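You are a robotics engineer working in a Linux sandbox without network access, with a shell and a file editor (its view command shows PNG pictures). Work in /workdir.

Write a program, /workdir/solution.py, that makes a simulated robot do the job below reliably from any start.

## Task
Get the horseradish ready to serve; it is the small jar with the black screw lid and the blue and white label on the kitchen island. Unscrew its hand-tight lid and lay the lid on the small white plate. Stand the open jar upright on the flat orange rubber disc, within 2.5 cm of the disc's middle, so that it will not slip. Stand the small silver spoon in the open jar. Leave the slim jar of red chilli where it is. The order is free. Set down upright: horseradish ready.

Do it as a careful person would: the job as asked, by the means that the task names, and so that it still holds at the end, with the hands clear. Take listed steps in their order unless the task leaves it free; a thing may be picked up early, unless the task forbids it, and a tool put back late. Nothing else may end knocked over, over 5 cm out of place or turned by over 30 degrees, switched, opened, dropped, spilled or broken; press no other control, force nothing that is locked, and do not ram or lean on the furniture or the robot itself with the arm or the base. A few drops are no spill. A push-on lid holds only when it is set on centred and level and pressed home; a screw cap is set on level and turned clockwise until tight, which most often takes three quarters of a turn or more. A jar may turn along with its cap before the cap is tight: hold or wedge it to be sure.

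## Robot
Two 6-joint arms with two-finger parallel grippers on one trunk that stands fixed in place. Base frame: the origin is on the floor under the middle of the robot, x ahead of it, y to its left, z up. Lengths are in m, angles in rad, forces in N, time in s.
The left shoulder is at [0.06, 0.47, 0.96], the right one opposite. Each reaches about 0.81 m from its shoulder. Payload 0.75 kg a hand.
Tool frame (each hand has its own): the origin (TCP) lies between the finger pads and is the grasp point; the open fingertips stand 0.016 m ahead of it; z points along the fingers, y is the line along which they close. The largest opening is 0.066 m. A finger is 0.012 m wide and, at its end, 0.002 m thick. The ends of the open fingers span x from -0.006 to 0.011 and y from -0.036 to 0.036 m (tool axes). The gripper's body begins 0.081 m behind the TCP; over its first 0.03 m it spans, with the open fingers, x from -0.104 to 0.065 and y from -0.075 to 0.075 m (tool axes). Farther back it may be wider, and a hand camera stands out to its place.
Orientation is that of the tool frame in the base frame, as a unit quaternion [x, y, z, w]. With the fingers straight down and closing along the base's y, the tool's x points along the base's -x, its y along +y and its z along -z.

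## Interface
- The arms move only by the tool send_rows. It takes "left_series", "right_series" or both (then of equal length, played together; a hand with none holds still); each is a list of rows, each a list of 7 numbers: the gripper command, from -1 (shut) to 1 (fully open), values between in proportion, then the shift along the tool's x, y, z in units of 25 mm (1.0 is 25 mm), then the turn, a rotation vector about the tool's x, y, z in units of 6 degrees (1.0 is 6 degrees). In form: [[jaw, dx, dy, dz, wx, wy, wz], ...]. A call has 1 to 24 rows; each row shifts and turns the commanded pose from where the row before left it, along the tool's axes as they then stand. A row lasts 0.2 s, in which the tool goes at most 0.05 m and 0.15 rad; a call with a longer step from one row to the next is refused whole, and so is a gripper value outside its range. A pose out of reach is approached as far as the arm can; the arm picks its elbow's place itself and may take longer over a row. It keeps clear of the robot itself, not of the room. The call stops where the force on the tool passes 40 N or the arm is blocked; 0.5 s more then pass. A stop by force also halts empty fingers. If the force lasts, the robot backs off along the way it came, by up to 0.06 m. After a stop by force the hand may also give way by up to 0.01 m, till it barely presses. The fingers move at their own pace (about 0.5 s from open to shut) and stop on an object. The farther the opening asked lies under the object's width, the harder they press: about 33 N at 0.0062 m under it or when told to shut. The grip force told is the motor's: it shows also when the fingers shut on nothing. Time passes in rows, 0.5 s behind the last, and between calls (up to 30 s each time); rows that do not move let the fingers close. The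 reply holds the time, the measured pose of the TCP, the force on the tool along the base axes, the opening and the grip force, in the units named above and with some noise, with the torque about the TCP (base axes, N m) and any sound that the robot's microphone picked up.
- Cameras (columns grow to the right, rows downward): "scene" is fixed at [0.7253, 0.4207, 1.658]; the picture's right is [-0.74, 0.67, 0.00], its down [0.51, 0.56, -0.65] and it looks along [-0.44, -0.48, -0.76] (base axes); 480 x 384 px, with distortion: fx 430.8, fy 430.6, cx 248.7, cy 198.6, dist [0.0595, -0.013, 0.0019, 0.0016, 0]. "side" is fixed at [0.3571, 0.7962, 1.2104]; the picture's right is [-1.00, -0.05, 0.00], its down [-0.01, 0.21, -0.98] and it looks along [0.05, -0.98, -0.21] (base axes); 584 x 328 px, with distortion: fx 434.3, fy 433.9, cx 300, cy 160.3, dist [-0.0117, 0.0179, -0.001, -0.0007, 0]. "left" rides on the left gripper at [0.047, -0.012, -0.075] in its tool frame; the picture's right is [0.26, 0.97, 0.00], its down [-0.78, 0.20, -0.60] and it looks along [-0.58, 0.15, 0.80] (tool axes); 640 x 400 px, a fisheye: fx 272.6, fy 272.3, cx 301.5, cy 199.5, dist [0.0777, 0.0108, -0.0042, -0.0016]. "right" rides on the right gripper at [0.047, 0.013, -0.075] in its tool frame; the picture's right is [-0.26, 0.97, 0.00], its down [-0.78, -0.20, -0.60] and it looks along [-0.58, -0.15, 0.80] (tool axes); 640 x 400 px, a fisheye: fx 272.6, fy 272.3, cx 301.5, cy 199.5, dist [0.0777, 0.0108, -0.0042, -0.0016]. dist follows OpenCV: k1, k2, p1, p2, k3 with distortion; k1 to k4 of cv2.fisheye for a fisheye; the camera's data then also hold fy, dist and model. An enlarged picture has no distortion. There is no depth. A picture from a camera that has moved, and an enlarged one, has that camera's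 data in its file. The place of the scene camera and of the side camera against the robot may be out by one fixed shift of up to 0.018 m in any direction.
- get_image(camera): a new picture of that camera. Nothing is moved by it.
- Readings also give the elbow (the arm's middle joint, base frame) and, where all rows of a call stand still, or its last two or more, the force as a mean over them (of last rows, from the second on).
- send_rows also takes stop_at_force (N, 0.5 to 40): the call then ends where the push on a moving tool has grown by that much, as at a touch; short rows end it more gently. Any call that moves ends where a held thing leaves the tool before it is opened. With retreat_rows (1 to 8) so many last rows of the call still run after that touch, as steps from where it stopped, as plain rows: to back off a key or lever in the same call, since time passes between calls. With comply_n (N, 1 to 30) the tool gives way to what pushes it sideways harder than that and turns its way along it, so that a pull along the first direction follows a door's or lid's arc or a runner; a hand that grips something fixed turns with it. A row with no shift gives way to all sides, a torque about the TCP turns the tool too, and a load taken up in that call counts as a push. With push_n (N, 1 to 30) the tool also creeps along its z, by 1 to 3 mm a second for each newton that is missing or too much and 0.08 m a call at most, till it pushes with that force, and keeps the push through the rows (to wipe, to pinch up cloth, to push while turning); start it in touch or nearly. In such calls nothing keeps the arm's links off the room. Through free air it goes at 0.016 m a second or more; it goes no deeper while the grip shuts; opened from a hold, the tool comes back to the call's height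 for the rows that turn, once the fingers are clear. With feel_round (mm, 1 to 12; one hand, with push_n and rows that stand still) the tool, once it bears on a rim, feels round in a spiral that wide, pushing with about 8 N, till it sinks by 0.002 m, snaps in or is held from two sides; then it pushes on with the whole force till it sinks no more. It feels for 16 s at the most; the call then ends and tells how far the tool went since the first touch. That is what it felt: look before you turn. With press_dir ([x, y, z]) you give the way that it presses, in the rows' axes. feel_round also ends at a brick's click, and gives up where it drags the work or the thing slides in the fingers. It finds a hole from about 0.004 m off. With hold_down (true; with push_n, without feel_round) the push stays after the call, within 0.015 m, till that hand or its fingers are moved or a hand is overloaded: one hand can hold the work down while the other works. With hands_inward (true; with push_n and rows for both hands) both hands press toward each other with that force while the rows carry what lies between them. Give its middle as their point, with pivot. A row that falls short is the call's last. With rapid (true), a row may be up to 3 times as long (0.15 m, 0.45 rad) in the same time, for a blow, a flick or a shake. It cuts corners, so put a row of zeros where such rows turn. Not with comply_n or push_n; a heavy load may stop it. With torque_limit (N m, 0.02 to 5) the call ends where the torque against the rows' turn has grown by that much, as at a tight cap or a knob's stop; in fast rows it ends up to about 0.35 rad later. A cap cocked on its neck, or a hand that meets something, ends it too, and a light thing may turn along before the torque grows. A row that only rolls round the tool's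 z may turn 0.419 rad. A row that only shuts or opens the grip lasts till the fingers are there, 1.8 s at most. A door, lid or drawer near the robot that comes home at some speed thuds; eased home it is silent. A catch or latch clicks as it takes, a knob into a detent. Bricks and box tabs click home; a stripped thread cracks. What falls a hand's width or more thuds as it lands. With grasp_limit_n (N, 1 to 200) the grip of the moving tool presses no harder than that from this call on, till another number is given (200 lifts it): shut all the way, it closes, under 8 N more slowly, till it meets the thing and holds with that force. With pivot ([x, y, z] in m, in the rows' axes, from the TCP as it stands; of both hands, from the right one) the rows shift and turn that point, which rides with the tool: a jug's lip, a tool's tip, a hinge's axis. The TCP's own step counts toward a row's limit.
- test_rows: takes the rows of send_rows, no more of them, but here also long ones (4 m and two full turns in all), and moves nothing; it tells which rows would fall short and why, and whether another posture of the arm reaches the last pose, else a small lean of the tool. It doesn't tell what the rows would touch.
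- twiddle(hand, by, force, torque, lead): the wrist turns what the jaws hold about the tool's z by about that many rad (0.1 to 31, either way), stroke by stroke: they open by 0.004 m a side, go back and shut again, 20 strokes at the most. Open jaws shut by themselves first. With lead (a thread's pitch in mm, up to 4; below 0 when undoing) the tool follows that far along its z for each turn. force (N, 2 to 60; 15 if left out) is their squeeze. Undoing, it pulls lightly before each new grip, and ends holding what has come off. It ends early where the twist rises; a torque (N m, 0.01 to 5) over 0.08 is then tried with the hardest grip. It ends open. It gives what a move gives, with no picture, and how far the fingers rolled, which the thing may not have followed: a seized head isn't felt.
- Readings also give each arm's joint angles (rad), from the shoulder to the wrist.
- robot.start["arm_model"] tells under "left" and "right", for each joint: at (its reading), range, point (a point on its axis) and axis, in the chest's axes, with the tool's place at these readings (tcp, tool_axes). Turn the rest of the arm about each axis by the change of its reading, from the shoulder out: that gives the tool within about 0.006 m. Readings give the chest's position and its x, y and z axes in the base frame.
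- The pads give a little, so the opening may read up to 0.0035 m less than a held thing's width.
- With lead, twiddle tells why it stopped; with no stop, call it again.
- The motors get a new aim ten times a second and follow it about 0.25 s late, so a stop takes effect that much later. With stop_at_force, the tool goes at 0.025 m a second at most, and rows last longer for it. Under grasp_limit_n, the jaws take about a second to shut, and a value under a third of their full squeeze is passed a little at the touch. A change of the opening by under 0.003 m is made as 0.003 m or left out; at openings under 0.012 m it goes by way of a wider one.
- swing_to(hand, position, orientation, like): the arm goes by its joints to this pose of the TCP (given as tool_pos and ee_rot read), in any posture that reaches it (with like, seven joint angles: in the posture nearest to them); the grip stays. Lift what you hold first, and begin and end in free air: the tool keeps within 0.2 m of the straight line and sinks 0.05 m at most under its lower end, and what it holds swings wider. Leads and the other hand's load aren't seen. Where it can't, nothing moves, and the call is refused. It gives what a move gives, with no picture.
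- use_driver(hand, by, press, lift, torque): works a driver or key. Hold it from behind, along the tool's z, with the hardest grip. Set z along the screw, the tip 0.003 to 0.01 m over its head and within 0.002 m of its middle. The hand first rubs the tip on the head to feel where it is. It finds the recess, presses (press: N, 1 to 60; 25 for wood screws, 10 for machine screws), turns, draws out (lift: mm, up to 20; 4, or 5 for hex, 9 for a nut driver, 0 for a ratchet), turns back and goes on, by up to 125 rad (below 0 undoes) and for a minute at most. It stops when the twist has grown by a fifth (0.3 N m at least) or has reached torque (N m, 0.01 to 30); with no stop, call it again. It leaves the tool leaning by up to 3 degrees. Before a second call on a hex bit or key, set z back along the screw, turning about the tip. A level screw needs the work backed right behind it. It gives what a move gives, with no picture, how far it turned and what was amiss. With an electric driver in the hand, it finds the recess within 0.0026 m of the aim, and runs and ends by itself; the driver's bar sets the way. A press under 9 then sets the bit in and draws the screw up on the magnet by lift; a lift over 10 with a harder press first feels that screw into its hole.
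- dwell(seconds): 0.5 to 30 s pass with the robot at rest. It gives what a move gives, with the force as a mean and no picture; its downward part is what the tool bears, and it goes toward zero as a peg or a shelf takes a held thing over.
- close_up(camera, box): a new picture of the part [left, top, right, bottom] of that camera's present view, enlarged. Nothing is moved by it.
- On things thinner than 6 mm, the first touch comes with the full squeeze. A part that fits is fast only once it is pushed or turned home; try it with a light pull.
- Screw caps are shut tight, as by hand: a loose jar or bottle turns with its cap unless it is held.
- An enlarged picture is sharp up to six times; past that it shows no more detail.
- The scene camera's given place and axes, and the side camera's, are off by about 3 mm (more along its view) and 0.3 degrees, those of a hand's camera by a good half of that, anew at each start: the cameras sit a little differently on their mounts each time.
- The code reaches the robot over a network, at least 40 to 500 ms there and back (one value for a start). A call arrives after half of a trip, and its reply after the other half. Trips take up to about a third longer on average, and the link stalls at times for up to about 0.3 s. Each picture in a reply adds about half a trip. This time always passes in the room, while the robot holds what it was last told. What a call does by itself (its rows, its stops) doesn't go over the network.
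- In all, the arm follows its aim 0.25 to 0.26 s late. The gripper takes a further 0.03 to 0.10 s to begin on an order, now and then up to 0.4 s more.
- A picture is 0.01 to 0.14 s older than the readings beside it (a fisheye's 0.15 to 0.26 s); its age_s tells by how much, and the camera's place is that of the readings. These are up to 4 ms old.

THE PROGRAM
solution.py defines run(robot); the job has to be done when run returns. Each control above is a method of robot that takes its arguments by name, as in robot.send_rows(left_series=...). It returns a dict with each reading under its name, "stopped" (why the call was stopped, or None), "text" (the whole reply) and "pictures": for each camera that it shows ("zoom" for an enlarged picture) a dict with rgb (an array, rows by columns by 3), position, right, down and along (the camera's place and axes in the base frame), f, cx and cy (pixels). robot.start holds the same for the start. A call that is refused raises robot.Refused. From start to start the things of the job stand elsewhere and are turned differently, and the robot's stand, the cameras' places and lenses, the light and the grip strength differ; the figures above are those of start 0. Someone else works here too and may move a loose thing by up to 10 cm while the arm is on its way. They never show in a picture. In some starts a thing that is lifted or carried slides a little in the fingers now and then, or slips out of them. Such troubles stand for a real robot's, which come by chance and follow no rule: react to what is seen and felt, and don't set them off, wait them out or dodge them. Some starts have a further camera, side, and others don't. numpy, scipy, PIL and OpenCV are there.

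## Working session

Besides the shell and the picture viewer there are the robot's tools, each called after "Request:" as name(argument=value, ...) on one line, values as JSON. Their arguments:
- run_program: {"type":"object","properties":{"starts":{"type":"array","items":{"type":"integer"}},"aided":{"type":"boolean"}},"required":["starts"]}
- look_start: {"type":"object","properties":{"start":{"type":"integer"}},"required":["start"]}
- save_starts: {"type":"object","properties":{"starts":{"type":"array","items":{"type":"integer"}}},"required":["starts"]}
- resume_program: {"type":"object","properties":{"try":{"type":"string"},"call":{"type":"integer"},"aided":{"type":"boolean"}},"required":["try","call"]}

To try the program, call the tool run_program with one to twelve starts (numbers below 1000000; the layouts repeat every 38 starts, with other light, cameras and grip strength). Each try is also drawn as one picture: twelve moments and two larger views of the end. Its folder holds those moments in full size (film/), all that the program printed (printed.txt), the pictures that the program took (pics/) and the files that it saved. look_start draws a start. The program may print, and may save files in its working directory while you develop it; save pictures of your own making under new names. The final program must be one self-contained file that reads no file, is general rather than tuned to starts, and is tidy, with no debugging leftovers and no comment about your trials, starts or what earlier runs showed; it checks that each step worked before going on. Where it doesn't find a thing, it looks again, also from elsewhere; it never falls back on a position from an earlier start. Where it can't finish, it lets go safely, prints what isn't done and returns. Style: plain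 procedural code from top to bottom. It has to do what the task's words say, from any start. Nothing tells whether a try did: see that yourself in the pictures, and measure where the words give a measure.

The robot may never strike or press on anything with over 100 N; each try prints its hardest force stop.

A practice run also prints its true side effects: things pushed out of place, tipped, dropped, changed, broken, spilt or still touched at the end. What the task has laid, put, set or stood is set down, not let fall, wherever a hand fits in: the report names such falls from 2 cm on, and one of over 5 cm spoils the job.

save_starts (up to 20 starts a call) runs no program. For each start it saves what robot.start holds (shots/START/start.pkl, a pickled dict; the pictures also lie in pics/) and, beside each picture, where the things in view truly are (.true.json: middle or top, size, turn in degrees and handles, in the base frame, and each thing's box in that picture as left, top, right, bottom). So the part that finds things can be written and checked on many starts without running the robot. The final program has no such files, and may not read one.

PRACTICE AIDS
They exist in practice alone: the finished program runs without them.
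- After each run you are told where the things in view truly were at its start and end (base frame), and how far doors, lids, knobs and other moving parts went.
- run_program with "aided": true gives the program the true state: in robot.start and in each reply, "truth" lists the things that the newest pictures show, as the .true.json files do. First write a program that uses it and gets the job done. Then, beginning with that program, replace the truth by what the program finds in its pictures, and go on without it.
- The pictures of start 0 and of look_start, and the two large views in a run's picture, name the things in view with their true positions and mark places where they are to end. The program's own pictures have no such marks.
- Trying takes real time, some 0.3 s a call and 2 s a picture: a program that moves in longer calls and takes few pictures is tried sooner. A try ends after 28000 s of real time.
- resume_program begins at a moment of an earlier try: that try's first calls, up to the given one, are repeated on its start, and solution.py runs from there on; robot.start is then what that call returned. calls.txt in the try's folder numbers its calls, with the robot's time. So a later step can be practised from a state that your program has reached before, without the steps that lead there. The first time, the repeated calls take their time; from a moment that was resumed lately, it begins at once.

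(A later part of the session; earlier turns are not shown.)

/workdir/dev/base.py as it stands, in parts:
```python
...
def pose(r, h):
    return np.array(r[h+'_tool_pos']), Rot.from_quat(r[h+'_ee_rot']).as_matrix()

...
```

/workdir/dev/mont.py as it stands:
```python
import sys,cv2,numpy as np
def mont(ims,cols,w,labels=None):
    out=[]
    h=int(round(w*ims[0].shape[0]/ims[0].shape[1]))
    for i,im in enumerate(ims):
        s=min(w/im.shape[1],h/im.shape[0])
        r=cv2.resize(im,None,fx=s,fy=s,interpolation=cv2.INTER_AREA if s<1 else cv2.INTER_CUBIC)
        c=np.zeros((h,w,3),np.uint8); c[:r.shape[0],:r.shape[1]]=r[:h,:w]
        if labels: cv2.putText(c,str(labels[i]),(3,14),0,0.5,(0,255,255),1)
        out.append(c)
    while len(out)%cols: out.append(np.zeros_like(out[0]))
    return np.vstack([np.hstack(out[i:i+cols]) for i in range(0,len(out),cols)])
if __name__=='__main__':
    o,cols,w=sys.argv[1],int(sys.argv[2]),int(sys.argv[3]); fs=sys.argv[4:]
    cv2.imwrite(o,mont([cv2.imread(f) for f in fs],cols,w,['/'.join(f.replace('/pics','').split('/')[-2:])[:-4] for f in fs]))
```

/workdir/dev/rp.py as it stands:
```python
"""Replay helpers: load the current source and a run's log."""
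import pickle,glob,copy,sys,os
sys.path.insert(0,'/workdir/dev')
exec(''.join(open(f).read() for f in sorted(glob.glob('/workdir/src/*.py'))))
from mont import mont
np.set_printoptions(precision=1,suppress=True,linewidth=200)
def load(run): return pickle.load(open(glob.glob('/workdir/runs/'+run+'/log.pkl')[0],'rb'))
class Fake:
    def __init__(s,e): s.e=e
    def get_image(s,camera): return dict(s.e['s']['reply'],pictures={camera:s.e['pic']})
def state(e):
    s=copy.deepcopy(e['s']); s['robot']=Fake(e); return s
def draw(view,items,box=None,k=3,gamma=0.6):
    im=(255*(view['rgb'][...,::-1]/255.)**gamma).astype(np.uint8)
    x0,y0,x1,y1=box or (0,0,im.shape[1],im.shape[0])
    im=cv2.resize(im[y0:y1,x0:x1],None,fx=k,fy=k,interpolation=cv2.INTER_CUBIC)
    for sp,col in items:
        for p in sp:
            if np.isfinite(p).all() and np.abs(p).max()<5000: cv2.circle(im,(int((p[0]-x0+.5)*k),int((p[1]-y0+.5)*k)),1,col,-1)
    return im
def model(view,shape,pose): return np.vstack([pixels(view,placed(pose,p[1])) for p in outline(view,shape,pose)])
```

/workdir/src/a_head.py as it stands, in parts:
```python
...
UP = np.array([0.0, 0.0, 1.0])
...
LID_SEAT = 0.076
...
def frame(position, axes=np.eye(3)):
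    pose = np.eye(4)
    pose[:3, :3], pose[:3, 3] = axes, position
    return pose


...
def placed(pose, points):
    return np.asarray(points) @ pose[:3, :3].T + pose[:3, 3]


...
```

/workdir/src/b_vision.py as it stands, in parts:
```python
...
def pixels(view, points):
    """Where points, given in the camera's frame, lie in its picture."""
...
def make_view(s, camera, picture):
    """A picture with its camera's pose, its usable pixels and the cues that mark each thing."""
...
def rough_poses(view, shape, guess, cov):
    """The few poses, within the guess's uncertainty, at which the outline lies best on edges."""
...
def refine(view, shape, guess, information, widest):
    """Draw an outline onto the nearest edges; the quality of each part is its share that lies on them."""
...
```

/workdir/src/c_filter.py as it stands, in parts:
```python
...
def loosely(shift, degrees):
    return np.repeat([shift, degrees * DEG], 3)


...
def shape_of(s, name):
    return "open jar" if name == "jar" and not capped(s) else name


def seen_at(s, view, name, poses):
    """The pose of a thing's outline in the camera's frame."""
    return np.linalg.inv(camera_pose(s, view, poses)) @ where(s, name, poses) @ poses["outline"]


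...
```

```bash
cd /workdir/dev && export OMP_NUM_THREADS=1; (python3 r2.py 007_0 > a.txt 2>&1 & python3 r2.py 007_5 > b.txt 2>&1; wait); cut -c1-190 a.txt; python3 ov2.py o1.png 4 480 r007_14:7,12,6:jar r007_0:6,7,8,27,28:jar r007_5:10,11,14,15:jar
```

```text
L0 s | plate+56 disc+100 spoon+76 | inn | spoon[-5.4 -14.8 0.0]
L1 r | plate+83 disc+86 lid+80 chill+57 | inn[-2.2 -6.0 7.0 3.1 2.3 -4.8] | jar[2.4 -1.9 -0.1] spoon[0.8 -5.5 0.0]
L2 l | disc+86 jar+50/64 spoon+60 chill+67 | inn[1.5 -2.9 1.1 -1.2 -1.6 1.3] | jar[3.7 -2.2 0.0] spoon[4.8 -1.4 0.1]
L4 r | plate+84 disc+100 jar-60/7 lid+77 chill+61 | inn[-0.5 -1.1 0.9 0.2 0.3 -0.2] | jar[3.3 -1.7 0.1] spoon[3.6 -0.8 0.0]
L5 r | plate-94 disc+81 jar-49/11 lid+80 chill+61 | inn[-1.0 6.9 -1.5 -0.1 -0.3 -0.1] | jar[6.1 2.3 0.0] spoon[6.7 2.5 0.0]
L6 l | plate-49 disc+88 jar-60/30 lid+68 | inn[-1.5 -1.5 0.1 -0.1 0.6 -0.4] | jar[15.2 -34.3 -0.1] spoon[6.1 2.4 0.0]
L7 l | plate-32 disc+96 jar-46/22 lid+61 | inn[0.4 -0.5 -0.6 -0.1 0.0 0.0] | jar[4.6 2.2 0.0] spoon[6.6 2.2 0.0]
L8 l | plate- jar+57/58 lid+81 | inn[0.2 -0.3 -0.3 0.0 -0.0 0.1] | jar[6.3 0.7 0.2] spoon[7.0 1.9 0.0]
L9 r | disc-44 jar- lid+82 chill+59 | inn[0.6 0.1 -0.6 0.0 -0.0 0.0] | jar[6.3 0.5 1.5] spoon[7.4 1.8 0.0]
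L10 r | disc- jar-43/0 lid+70 chill+59 | inn[0.1 0.2 -0.1 -0.0 -0.0 0.0] | jar[6.1 -0.1 1.8] spoon[7.4 1.7 0.0]
L11 l | plate- jar+64/55 lid-47 | inn[0.1 -0.2 0.2 0.0 0.0 0.0] | jar[6.5 -0.3 1.0] spoon[7.4 1.8 0.0]
L12 r | disc- jar-33/3 lid+69 chill-48 | inn[0.1 0.1 -0.2 0.0 -0.0 0.0] | jar[6.7 -0.4 2.0] spoon[7.5 1.8 0.0]
L13 l | plate- jar+54/61 lid-53 | inn[0.1 0.0 0.1 -0.0 0.0 -0.0] | jar[6.4 -0.3 1.2] spoon[7.5 1.8 0.0]
L14 r | disc- jar-44/10 lid+79 chill- | inn[0.1 0.1 -0.1 0.0 -0.0 -0.0] | jar[6.6 -0.3 2.3] spoon[7.5 1.8 0.0]
L15 l | plate- jar+68/58 lid+77 | inn[-0.2 0.1 -0.3 -0.1 -0.0 -0.0] | jar[6.0 -1.6 1.0] spoon[7.4 1.8 0.0]
L16 r | disc- jar-44/2 lid+61 chill+62 | inn[0.1 -0.1 -0.1 0.0 -0.0 0.0] | jar[6.1 -0.7 1.3] spoon[7.5 1.8 0.0]
L17 l | plate- jar+57/58 lid+75 | inn[-0.2 0.1 -0.2 -0.0 0.0 -0.0] | jar[6.2 -1.4 0.8] spoon[7.4 1.8 0.0]
L18 r | disc- jar-34/5 lid+73 chill-41 | inn[0.1 -0.0 -0.1 0.0 -0.0 0.0] | jar[6.2 -0.8 1.1] spoon[7.5 1.8 0.0]
L20 r | disc+92 ojar-57/5/32 lid+83 chill+73 | inn[1.9 -0.6 -1.4 0.0 -0.3 0.1] | jar[6.3 -1.1 0.8] spoon[7.6 1.6 0.0] lid[6.0 0.7 1.3]
L21 r | ojar+38/0/72 lid+83 spoon-85 | inn[0.9 0.2 -1.0 -0.2 -0.2 0.0] | jar[6.2 0.4 2.3] spoon[8.0 2.0 0.0] lid[7.5 -0.2 0.7]
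L22 s | plate+71 disc+100 ojar+45/29/55 lid-48 spoon+57 chill- | inn | jar[5.7 -1.8 2.4] spoon[7.3 2.4 0.1] lid[7.2 -0.9 -0.4]
L23 r | plate+95 ojar+54/0/85 lid+83 spoon-63 | inn[-2.6 -0.7 2.2 -0.2 0.4 -0.2] | jar[3.1 0.5 3.1] spoon[5.8 1.8 0.1] lid[3.0 0.6 -1.6]
L24 r | plate+94 disc+90 ojar+59/9/65 lid+72 chill-54 | inn[-0.7 0.1 0.9 -0.1 -0.2 -0.3] | jar[3.5 0.4 1.5] spoon[5.6 2.4 0.1] lid[4.1 -0.4 -0.9]
L26 l | disc- ojar+36/61/48 lid+57 | inn[-1.0 -0.6 2.0 -0.6 0.1 -0.1] | jar[4.0 -1.3 3.1] spoon[4.8 2.4 0.0] lid[3.8 -0.2 -1.5]
L27 s MISSED('disc',)| plate+71 disc-30 ojar-26/34/65 lid-50 spoon+77 chill+62 | inn | jar[3.9 -1.2 2.1] spoon[5.0 2.3 0.0] lid[3.9 -0.1 -1.6]
L28 l MISSED('jar',)| plate+76 disc- ojar-16/8/49 lid-40 chill- | inn[-0.4 0.6 -0.6 0.4 -0.1 -0.2] | jar[0.0 0.0 0.0] spoon[5.0 2.4 0.0] lid[4.0 0.0 -1.9]
L29 r | plate+83 disc+70 ojar+43/33/52 lid+72 chill-39 | inn[-1.3 0.3 -0.2 -0.2 -0.0 0.0] | jar[3.6 1.9 0.1] spoon[3.8 2.2 0.0] lid[3.2 -0.6 -2.0]
L30 l | disc+60 ojar+66/49/55 spoon+63 chill+75 | inn[0.6 1.2 0.7 0.6 0.3 -0.0] | jar[3.2 0.1 0.4] spoon[3.3 2.9 0.0] lid[3.2 -0.4 -2.1]
L32 l | plate+68 disc+66 ojar-29/50/38 lid-52 spoon+73 | inn[-0.3 1.3 -3.0 -0.5 0.5 0.1] | jar[3.5 -0.3 0.4] spoon[3.5 2.5 0.1] lid[3.5 -0.8 -2.2]
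L33 l | plate+61 disc+64 ojar-34/54/55 lid-47 spoon+71 | inn[0.1 -0.4 -0.5 -0.0 0.1 0.1] | jar[3.6 -0.4 0.4] spoon[3.7 2.4 0.1] lid[3.5 -0.9 -2.2]
L34 l | plate+59 disc+73 ojar-70/32/0 lid-52 spoon+60 | inn[-0.0 -0.8 -0.2 0.0 0.1 0.0] | jar[3.6 -0.4 0.4] spoon[3.8 2.4 0.1] lid[3.6 -0.9 -2.3]
L35 l |  | inn[0.0 0.0 0.0 0.0 0.0 0.0] | jar[3.6 -0.4 0.4] spoon[3.2 1.9 0.4] lid[3.6 -0.9 -2.3]
L36 l |  | inn[0.0 0.0 0.0 0.0 0.0 0.0] | jar[3.6 -0.4 0.4] spoon[1.0 -1.9 4.0] lid[3.6 -0.9 -2.3]
L37 r | plate+85 disc+68 ojar+47/33/62 lid+75 spoon+73 chill- | inn[-0.4 0.0 -0.1 -0.0 -0.1 0.0] | jar[3.4 -0.0 0.5] spoon[2.8 -1.0 3.2] lid[3.9 -1.1 -2.5]
L38 l |  | inn[0.0 0.0 0.0 0.0 0.0 0.0] | jar[3.4 -0.0 0.5] spoon[3.4 -0.6 3.8] lid[3.9 -1.1 -2.5]
L39 r | plate+79 disc+62 ojar+43/29/62 lid+72 spoon+63 chill- | inn[-0.2 -0.2 0.0 -0.0 -0.1 0.0] | jar[3.5 0.1 0.5] spoon[2.6 -2.1 2.1] lid[4.2 -1.4 -2.7]
L40 l |  | inn[0.0 0.0 0.0 0.0 0.0 0.0] | jar[3.5 0.1 0.5] spoon[2.3 -1.8 2.5] lid[4.2 -1.4 -2.7]
L41 l |  | inn[0.0 0.0 0.0 0.0 0.0 0.0] | jar[3.5 0.1 0.5] spoon[3.0 -1.2 2.8] lid[4.2 -1.4 -2.7]
L42 r | plate+87 disc+58 ojar+45/29/60 lid+80 spoon-50 chill-46 | inn[-0.1 0.1 0.1 -0.0 0.0 0.0] | jar[3.5 0.3 0.5] spoon[2.9 -1.2 2.8] lid[4.4 -1.5 -2.9]
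L43 l | plate-69 | inn[0.0 0.0 0.0 0.0 0.0 0.0] | jar[3.5 0.3 0.5] spoon[2.1 -2.0 2.0] lid[4.4 -1.5 -2.9]
L44 l | plate+90 disc+64 ojar-21/41/65 lid-79 | inn[3.7 4.3 -0.8 -0.7 0.1 -0.2] | jar[3.2 -0.1 0.5] lid[4.3 -1.7 -3.0]
L45 r | plate+85 disc+60 ojar+55/31/52 lid+77 chill-36 | inn[0.1 0.1 0.1 0.0 0.0 0.0] | jar[3.2 -0.1 0.5] lid[4.5 -1.7 -3.2]
L46 l | disc+59 ojar-57/41/35 chill-44 | inn[-0.4 0.2 0.0 -0.1 -0.0 -0.1] | jar[3.2 -0.1 0.5] lid[4.5 -1.8 -3.2]
L47 s | plate+69 disc+72 ojar+56/30/70 lid-48 chill-55 | inn | jar[2.8 -1.1 0.8] lid[4.6 -1.9 -3.3]
dq [0.1 -0.3 0.3 -0.0 -1.5 1.2][1.5 -1.4 1.3 -0.2 -0.3 -0.8] [-0.4 -0.0 -0.5 0.9 -0.3 4.9][4.5 2.6 -3.2 0.2 -0.3 0.2]Traceback (most recent call last):
  File "/workdir/dev/ov2.py", line 20, in <module>
    ims.append(overlay(cache[p[0]][int(i)],p[2] if len(p)>2 else None,w/400 if len(p)>2 else w/640,raw)); labs.append(p[0]+':'+i)
                       ~~~~~~~~~~~^^^^^^^^
KeyError: 11
```

View /workdir/dev/o1.png

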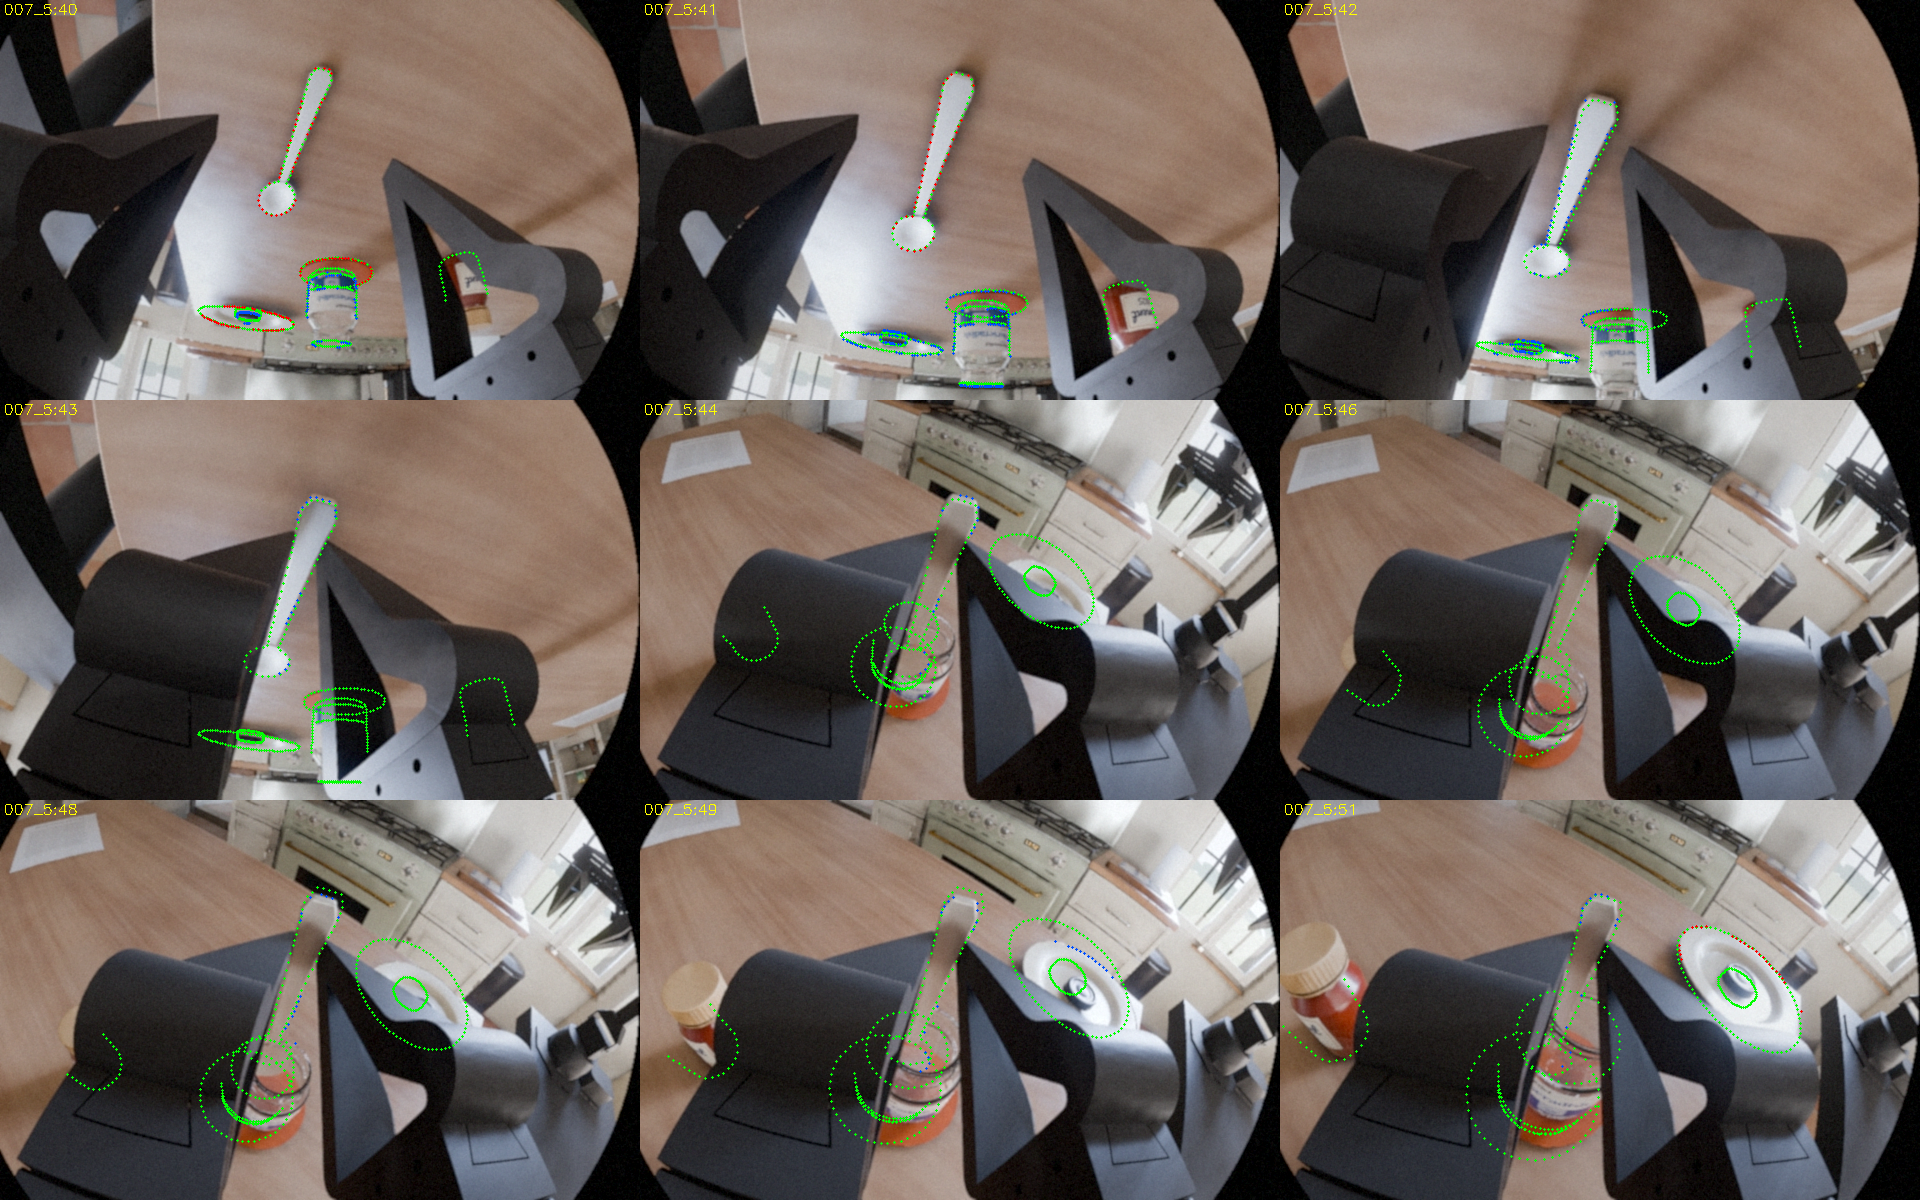

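```bash
cd /workdir/dev && export OMP_NUM_THREADS=1; python3 ov2.py o1.png 4 450 r007_14:7,12,6:jar r007_0:7,8,26,28:jar r007_5:10,14,17,34,36:jar; grep -E "^L[0-9]+ l" b.txt | cut -c1-150 | head -24
```

```text
L2 l MISSED('disc', 'chilli')| disc+82 plate-48 chill- | inn[-2.0 -5.8 7.5 -3.0 0.0 -0.9] | spoon[-1.7 -8.4 0.0]
L5 l MISSED('jar',)| disc+96 spoon-52 lid-28 | inn[-0.2 0.0 0.0 -0.1 0.0 0.2] | spoon[-1.3 -7.8 0.0]
L10 l MISSED('jar',)| plate+68 jar-61/49 lid-29 | inn[-0.4 -0.8 -2.6 0.5 0.7 0.4] | jar[1.2 0.2 -0.0] spoon[-2.3 -5.0 0.0]
L14 l MISSED('jar',)| plate-54 jar-47/32 lid-55 | inn[0.0 0.0 0.0 0.0 0.0 0.0] | jar[0.1 0.4 -0.1] spoon[-2.6 -3.7 0.0]
L15 l | plate-27 jar-48/28 lid+70 | inn[1.4 -0.8 -3.5 -0.4 -0.2 -0.3] | jar[0.1 0.1 0.0] spoon[-2.5 -3.8 0.0]
L16 l | jar-37/18 lid+81 | inn[0.1 1.0 -0.9 -0.1 0.0 -0.1] | jar[0.1 -1.3 1.2] spoon[-2.7 -4.1 0.0]
L19 l | jar-58/15 lid+81 | inn[-0.1 0.2 -0.2 -0.0 0.1 0.1] | jar[-1.1 -2.2 2.4] spoon[-2.5 -4.4 0.0]
L21 l | jar-62/18 lid+72 | inn[-0.0 0.0 -0.1 0.0 0.0 0.0] | jar[-0.5 -2.0 3.5] spoon[-2.5 -4.5 0.0]
L23 l | jar-63/18 lid+59 | inn[-0.0 0.1 -0.1 -0.0 0.1 0.0] | jar[-0.6 -3.7 4.3] spoon[-2.4 -4.6 0.0]
L25 l | jar-69/24 lid+69 | inn[-0.0 0.0 -0.0 0.0 0.0 0.0] | jar[-1.0 -3.4 4.8] spoon[-2.4 -4.6 0.0]
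L34 l | plate- disc- ojar-62/18/40 lid- | inn[0.0 0.0 0.0 0.0 0.0 0.0] | jar[2.2 -3.8 5.3] spoon[-0.1 -3.5 0.0] lid[-3.6 0.6 -3.0]
L36 l MISSED('jar',)| plate-42 disc- ojar-16/44/50 lid- | inn[0.0 0.0 0.0 0.0 0.0 0.0] | jar[0.0 0.0 0.0] spoon[-1.3 -2.1 0.0] lid[-3.4 -0.7 -0.3]
L38 l | disc+66 ojar-44/38/48 spoon-52 | inn[0.2 0.5 -0.2 0.2 -0.1 0.1] | jar[-1.6 0.8 -0.0] spoon[-0.5 -2.6 0.0] lid[-2.9 -1.2 -0.2]
L40 l | plate+64 disc+62 ojar-35/45/42 lid-52 spoon+57 | inn[-1.6 -2.8 -3.9 -0.3 0.3 1.1] | jar[-1.4 0.7 -0.0] spoon[-0.0 -0.8 0.1] lid[-2.7 -1.1 -0.3
L41 l | plate-44 disc+57 ojar-28/41/88 lid-53 spoon+59 | inn[0.5 -1.0 -2.0 -0.2 -0.0 0.0] | jar[-1.2 0.4 -0.0] spoon[0.4 -0.9 0.2] lid[-2.4 -1.4 -0.3]
L42 l | plate-36 disc-79 lid-53 spoon+59 | inn[0.3 -0.2 0.7 0.1 0.1 -0.0] | jar[-1.2 0.5 -0.0] spoon[0.3 -0.8 0.2] lid[-2.4 -1.4 -0.3]
L43 l | spoon-65 | inn[0.0 0.0 0.0 0.0 0.0 0.0] | jar[-1.2 0.5 -0.0] spoon[0.7 -0.9 -0.3] lid[-2.4 -1.4 -0.3]
L44 l | spoon- | inn[0.0 0.0 0.0 0.0 0.0 0.0] | jar[-1.2 0.5 -0.0] spoon[0.0 -4.7 2.6] lid[-2.4 -1.4 -0.3]
L46 l | spoon- | inn[0.0 0.0 0.0 0.0 0.0 0.0] | jar[-1.3 0.3 -0.0] spoon[0.3 -4.4 2.2] lid[-2.4 -1.3 -0.3]
L48 l | spoon-61 | inn[0.0 0.0 0.0 0.0 0.0 0.0] | jar[-1.4 0.4 -0.0] spoon[-0.8 -4.9 2.2] lid[-2.3 -1.2 -0.3]
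L49 l | plate-77 spoon-50 | inn[0.0 0.0 0.0 0.0 0.0 0.0] | jar[-3.4 -1.6 -1.0] spoon[-0.1 -5.2 3.3] lid[-2.3 -1.2 -0.3]
L51 l | plate+75 spoon-52 | inn[0.6 -0.5 1.1 -0.4 0.0 -0.1] | jar[-1.4 0.2 -0.0] spoon[0.8 -5.9 3.6] lid[-2.3 -1.2 -0.3]
L52 l | plate+67 disc+64 ojar-41/23/50 lid- | inn[0.1 4.2 -0.2 -0.5 -0.4 0.0] | jar[-0.9 -0.7 -0.0] lid[-1.7 -2.1 -0.3]
L54 l | disc+58 ojar-47/40/48 | inn[-0.3 -0.6 1.4 -0.2 -0.2 -0.1] | jar[-0.8 -0.8 -0.0] lid[-1.6 -2.1 -0.3]
```

View /workdir/dev/o1.png

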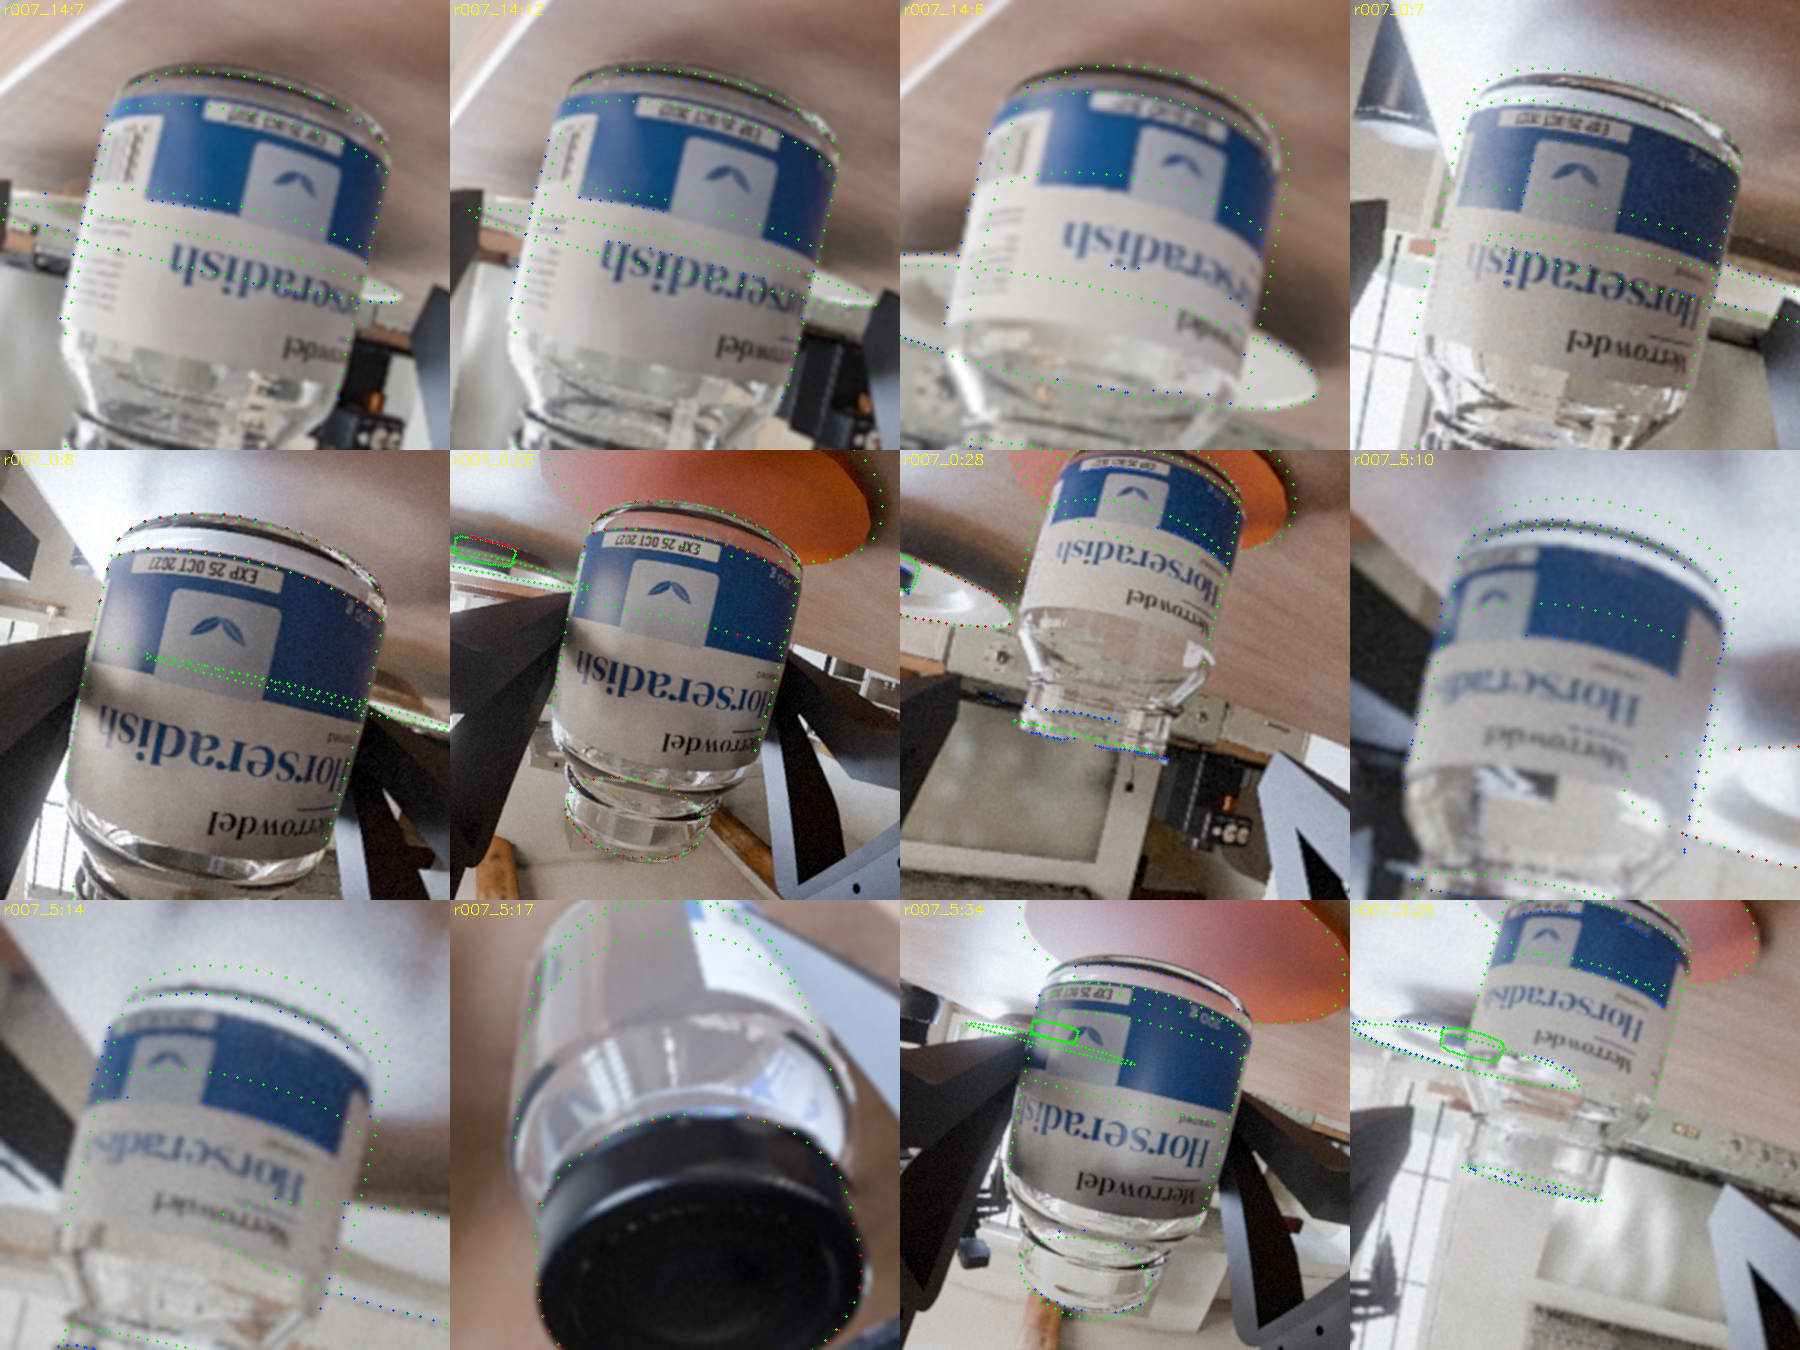

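```bash
cd /workdir/dev && cat > t5.py <<'E'
"""Unwrap the jar with a pose fitted on sides, band and lid or mouth, for several band heights."""
from rp import *
import rp
R={k:pickle.load(open('replay_007_%s.pkl'%k,'rb')) for k in ('0','5','14')}
items=[('14',7),('14',12),('0',7),('0',8),('0',11),('5',15),('5',16),('5',19),('0',26),('5',34),('0',28),('5',36)]
oo=rp.outline
def outl(view,shape,pose):
    p=oo(view,shape,pose)
    if shape=='jar':
        c,pts,n=oo(view,'lid',pose@frame(UP*LID_SEAT))[0]; p.append((c,pts+UP*LID_SEAT,n))
    return p
rp.outline=outl
V=[]
for k,i in items:
    e=R[k][i]; s=state(e); v=make_view(s,e['camera'],e['pic']); s['pose']=e['after']; s['holder']=e['holder']
    V.append((v,shape_of(s,'jar'),seen_at(s,v,'jar',s['pose'])))
C=np.diag(loosely(.003,2)**2)
for b in ((8,27),(7,27),(8,28),(7,26),(6.5,27.5),(7.5,27.5),(9,28.5)):
    rp.BLUE_BAND=(b[0]/1000,b[1]/1000); o=[]; fs=[]
    for v,sh,g in V:
        ps,w=rough_poses(v,sh,g,C); f=max((refine(v,sh,p,np.linalg.inv(C),w) for p in ps),key=lambda f:f['count'] if f else 0); fs.append(f); o.append(f['quality'])
    print(b,np.round(np.mean(o,0)*100),' '.join('/'.join('%.0f'%(100*x) for x in q) for q in o))
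    if b==(7.5,27.5): keep=fs
ims=[]; un=[]
for (v,sh,g),f in zip(V,keep):
    rp.BLUE_BAND=(.0075,.0275)
    P=f['pose']; sp=model(v,sh,P); sp=np.vstack([pixels(v,placed(P,p[1])) for p in outl(v,sh,P)]); c=(sp.min(0)+sp.max(0))/2; h=int(min(np.ptp(sp,axis=0).max()*0.56,200)); x=int(np.clip(c[0],h,640-h)); y=int(np.clip(c[1],h,400-h))
    ims.append(draw(v,[(sp,(0,255,0))],(x-h,y-h,x+h,y+h),450/(2*h),0.8))
cv2.imwrite('o1.png',mont(ims,4,450,[str(x) for x in items]))
E
OMP_NUM_THREADS=1 python3 t5.py
```

```text
(8, 27) [54. 43. 45.] 43/44/39 51/44/36 53/54/64 64/44/50 68/47/44 55/37/67 39/50/50 65/6/55 39/50/38 63/44/25 62/42/38 50/61/35
(7, 27) [49. 43. 46.] 39/47/42 45/47/48 29/34/76 43/59/53 59/47/31 49/26/58 48/53/59 63/38/34 59/47/38 52/38/38 61/30/38 38/46/35
(8, 28) [56. 42. 45.] 49/55/33 47/53/48 57/53/61 61/53/44 75/50/38 63/37/61 56/41/47 69/3/61 54/59/22 56/44/32 41/28/45 51/31/45
(7, 26) [38. 47. 51.] 41/44/55 61/38/52 29/55/64 18/56/78 54/44/34 38/47/76 19/41/62 22/66/28 48/53/35 52/34/28 24/45/52 47/38/42
(6.5, 27.5) [51. 40. 49.] 47/37/52 51/39/55 37/37/64 63/55/69 59/48/47 37/34/55 56/39/66 50/50/34 52/45/42 59/45/30 55/34/40 50/22/38
(7.5, 27.5) [41. 47. 47.] 39/47/55 45/45/48 45/47/67 21/56/62 43/47/44 57/21/64 48/53/44 33/59/31 29/59/42 19/50/30 58/32/35 54/40/42
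(9, 28.5) [51. 36. 50.] 33/66/42 33/67/48 55/39/61 65/30/61 54/31/52 59/39/52 62/15/61 69/15/52 50/38/42 48/22/35 32/28/48 56/42/45
```

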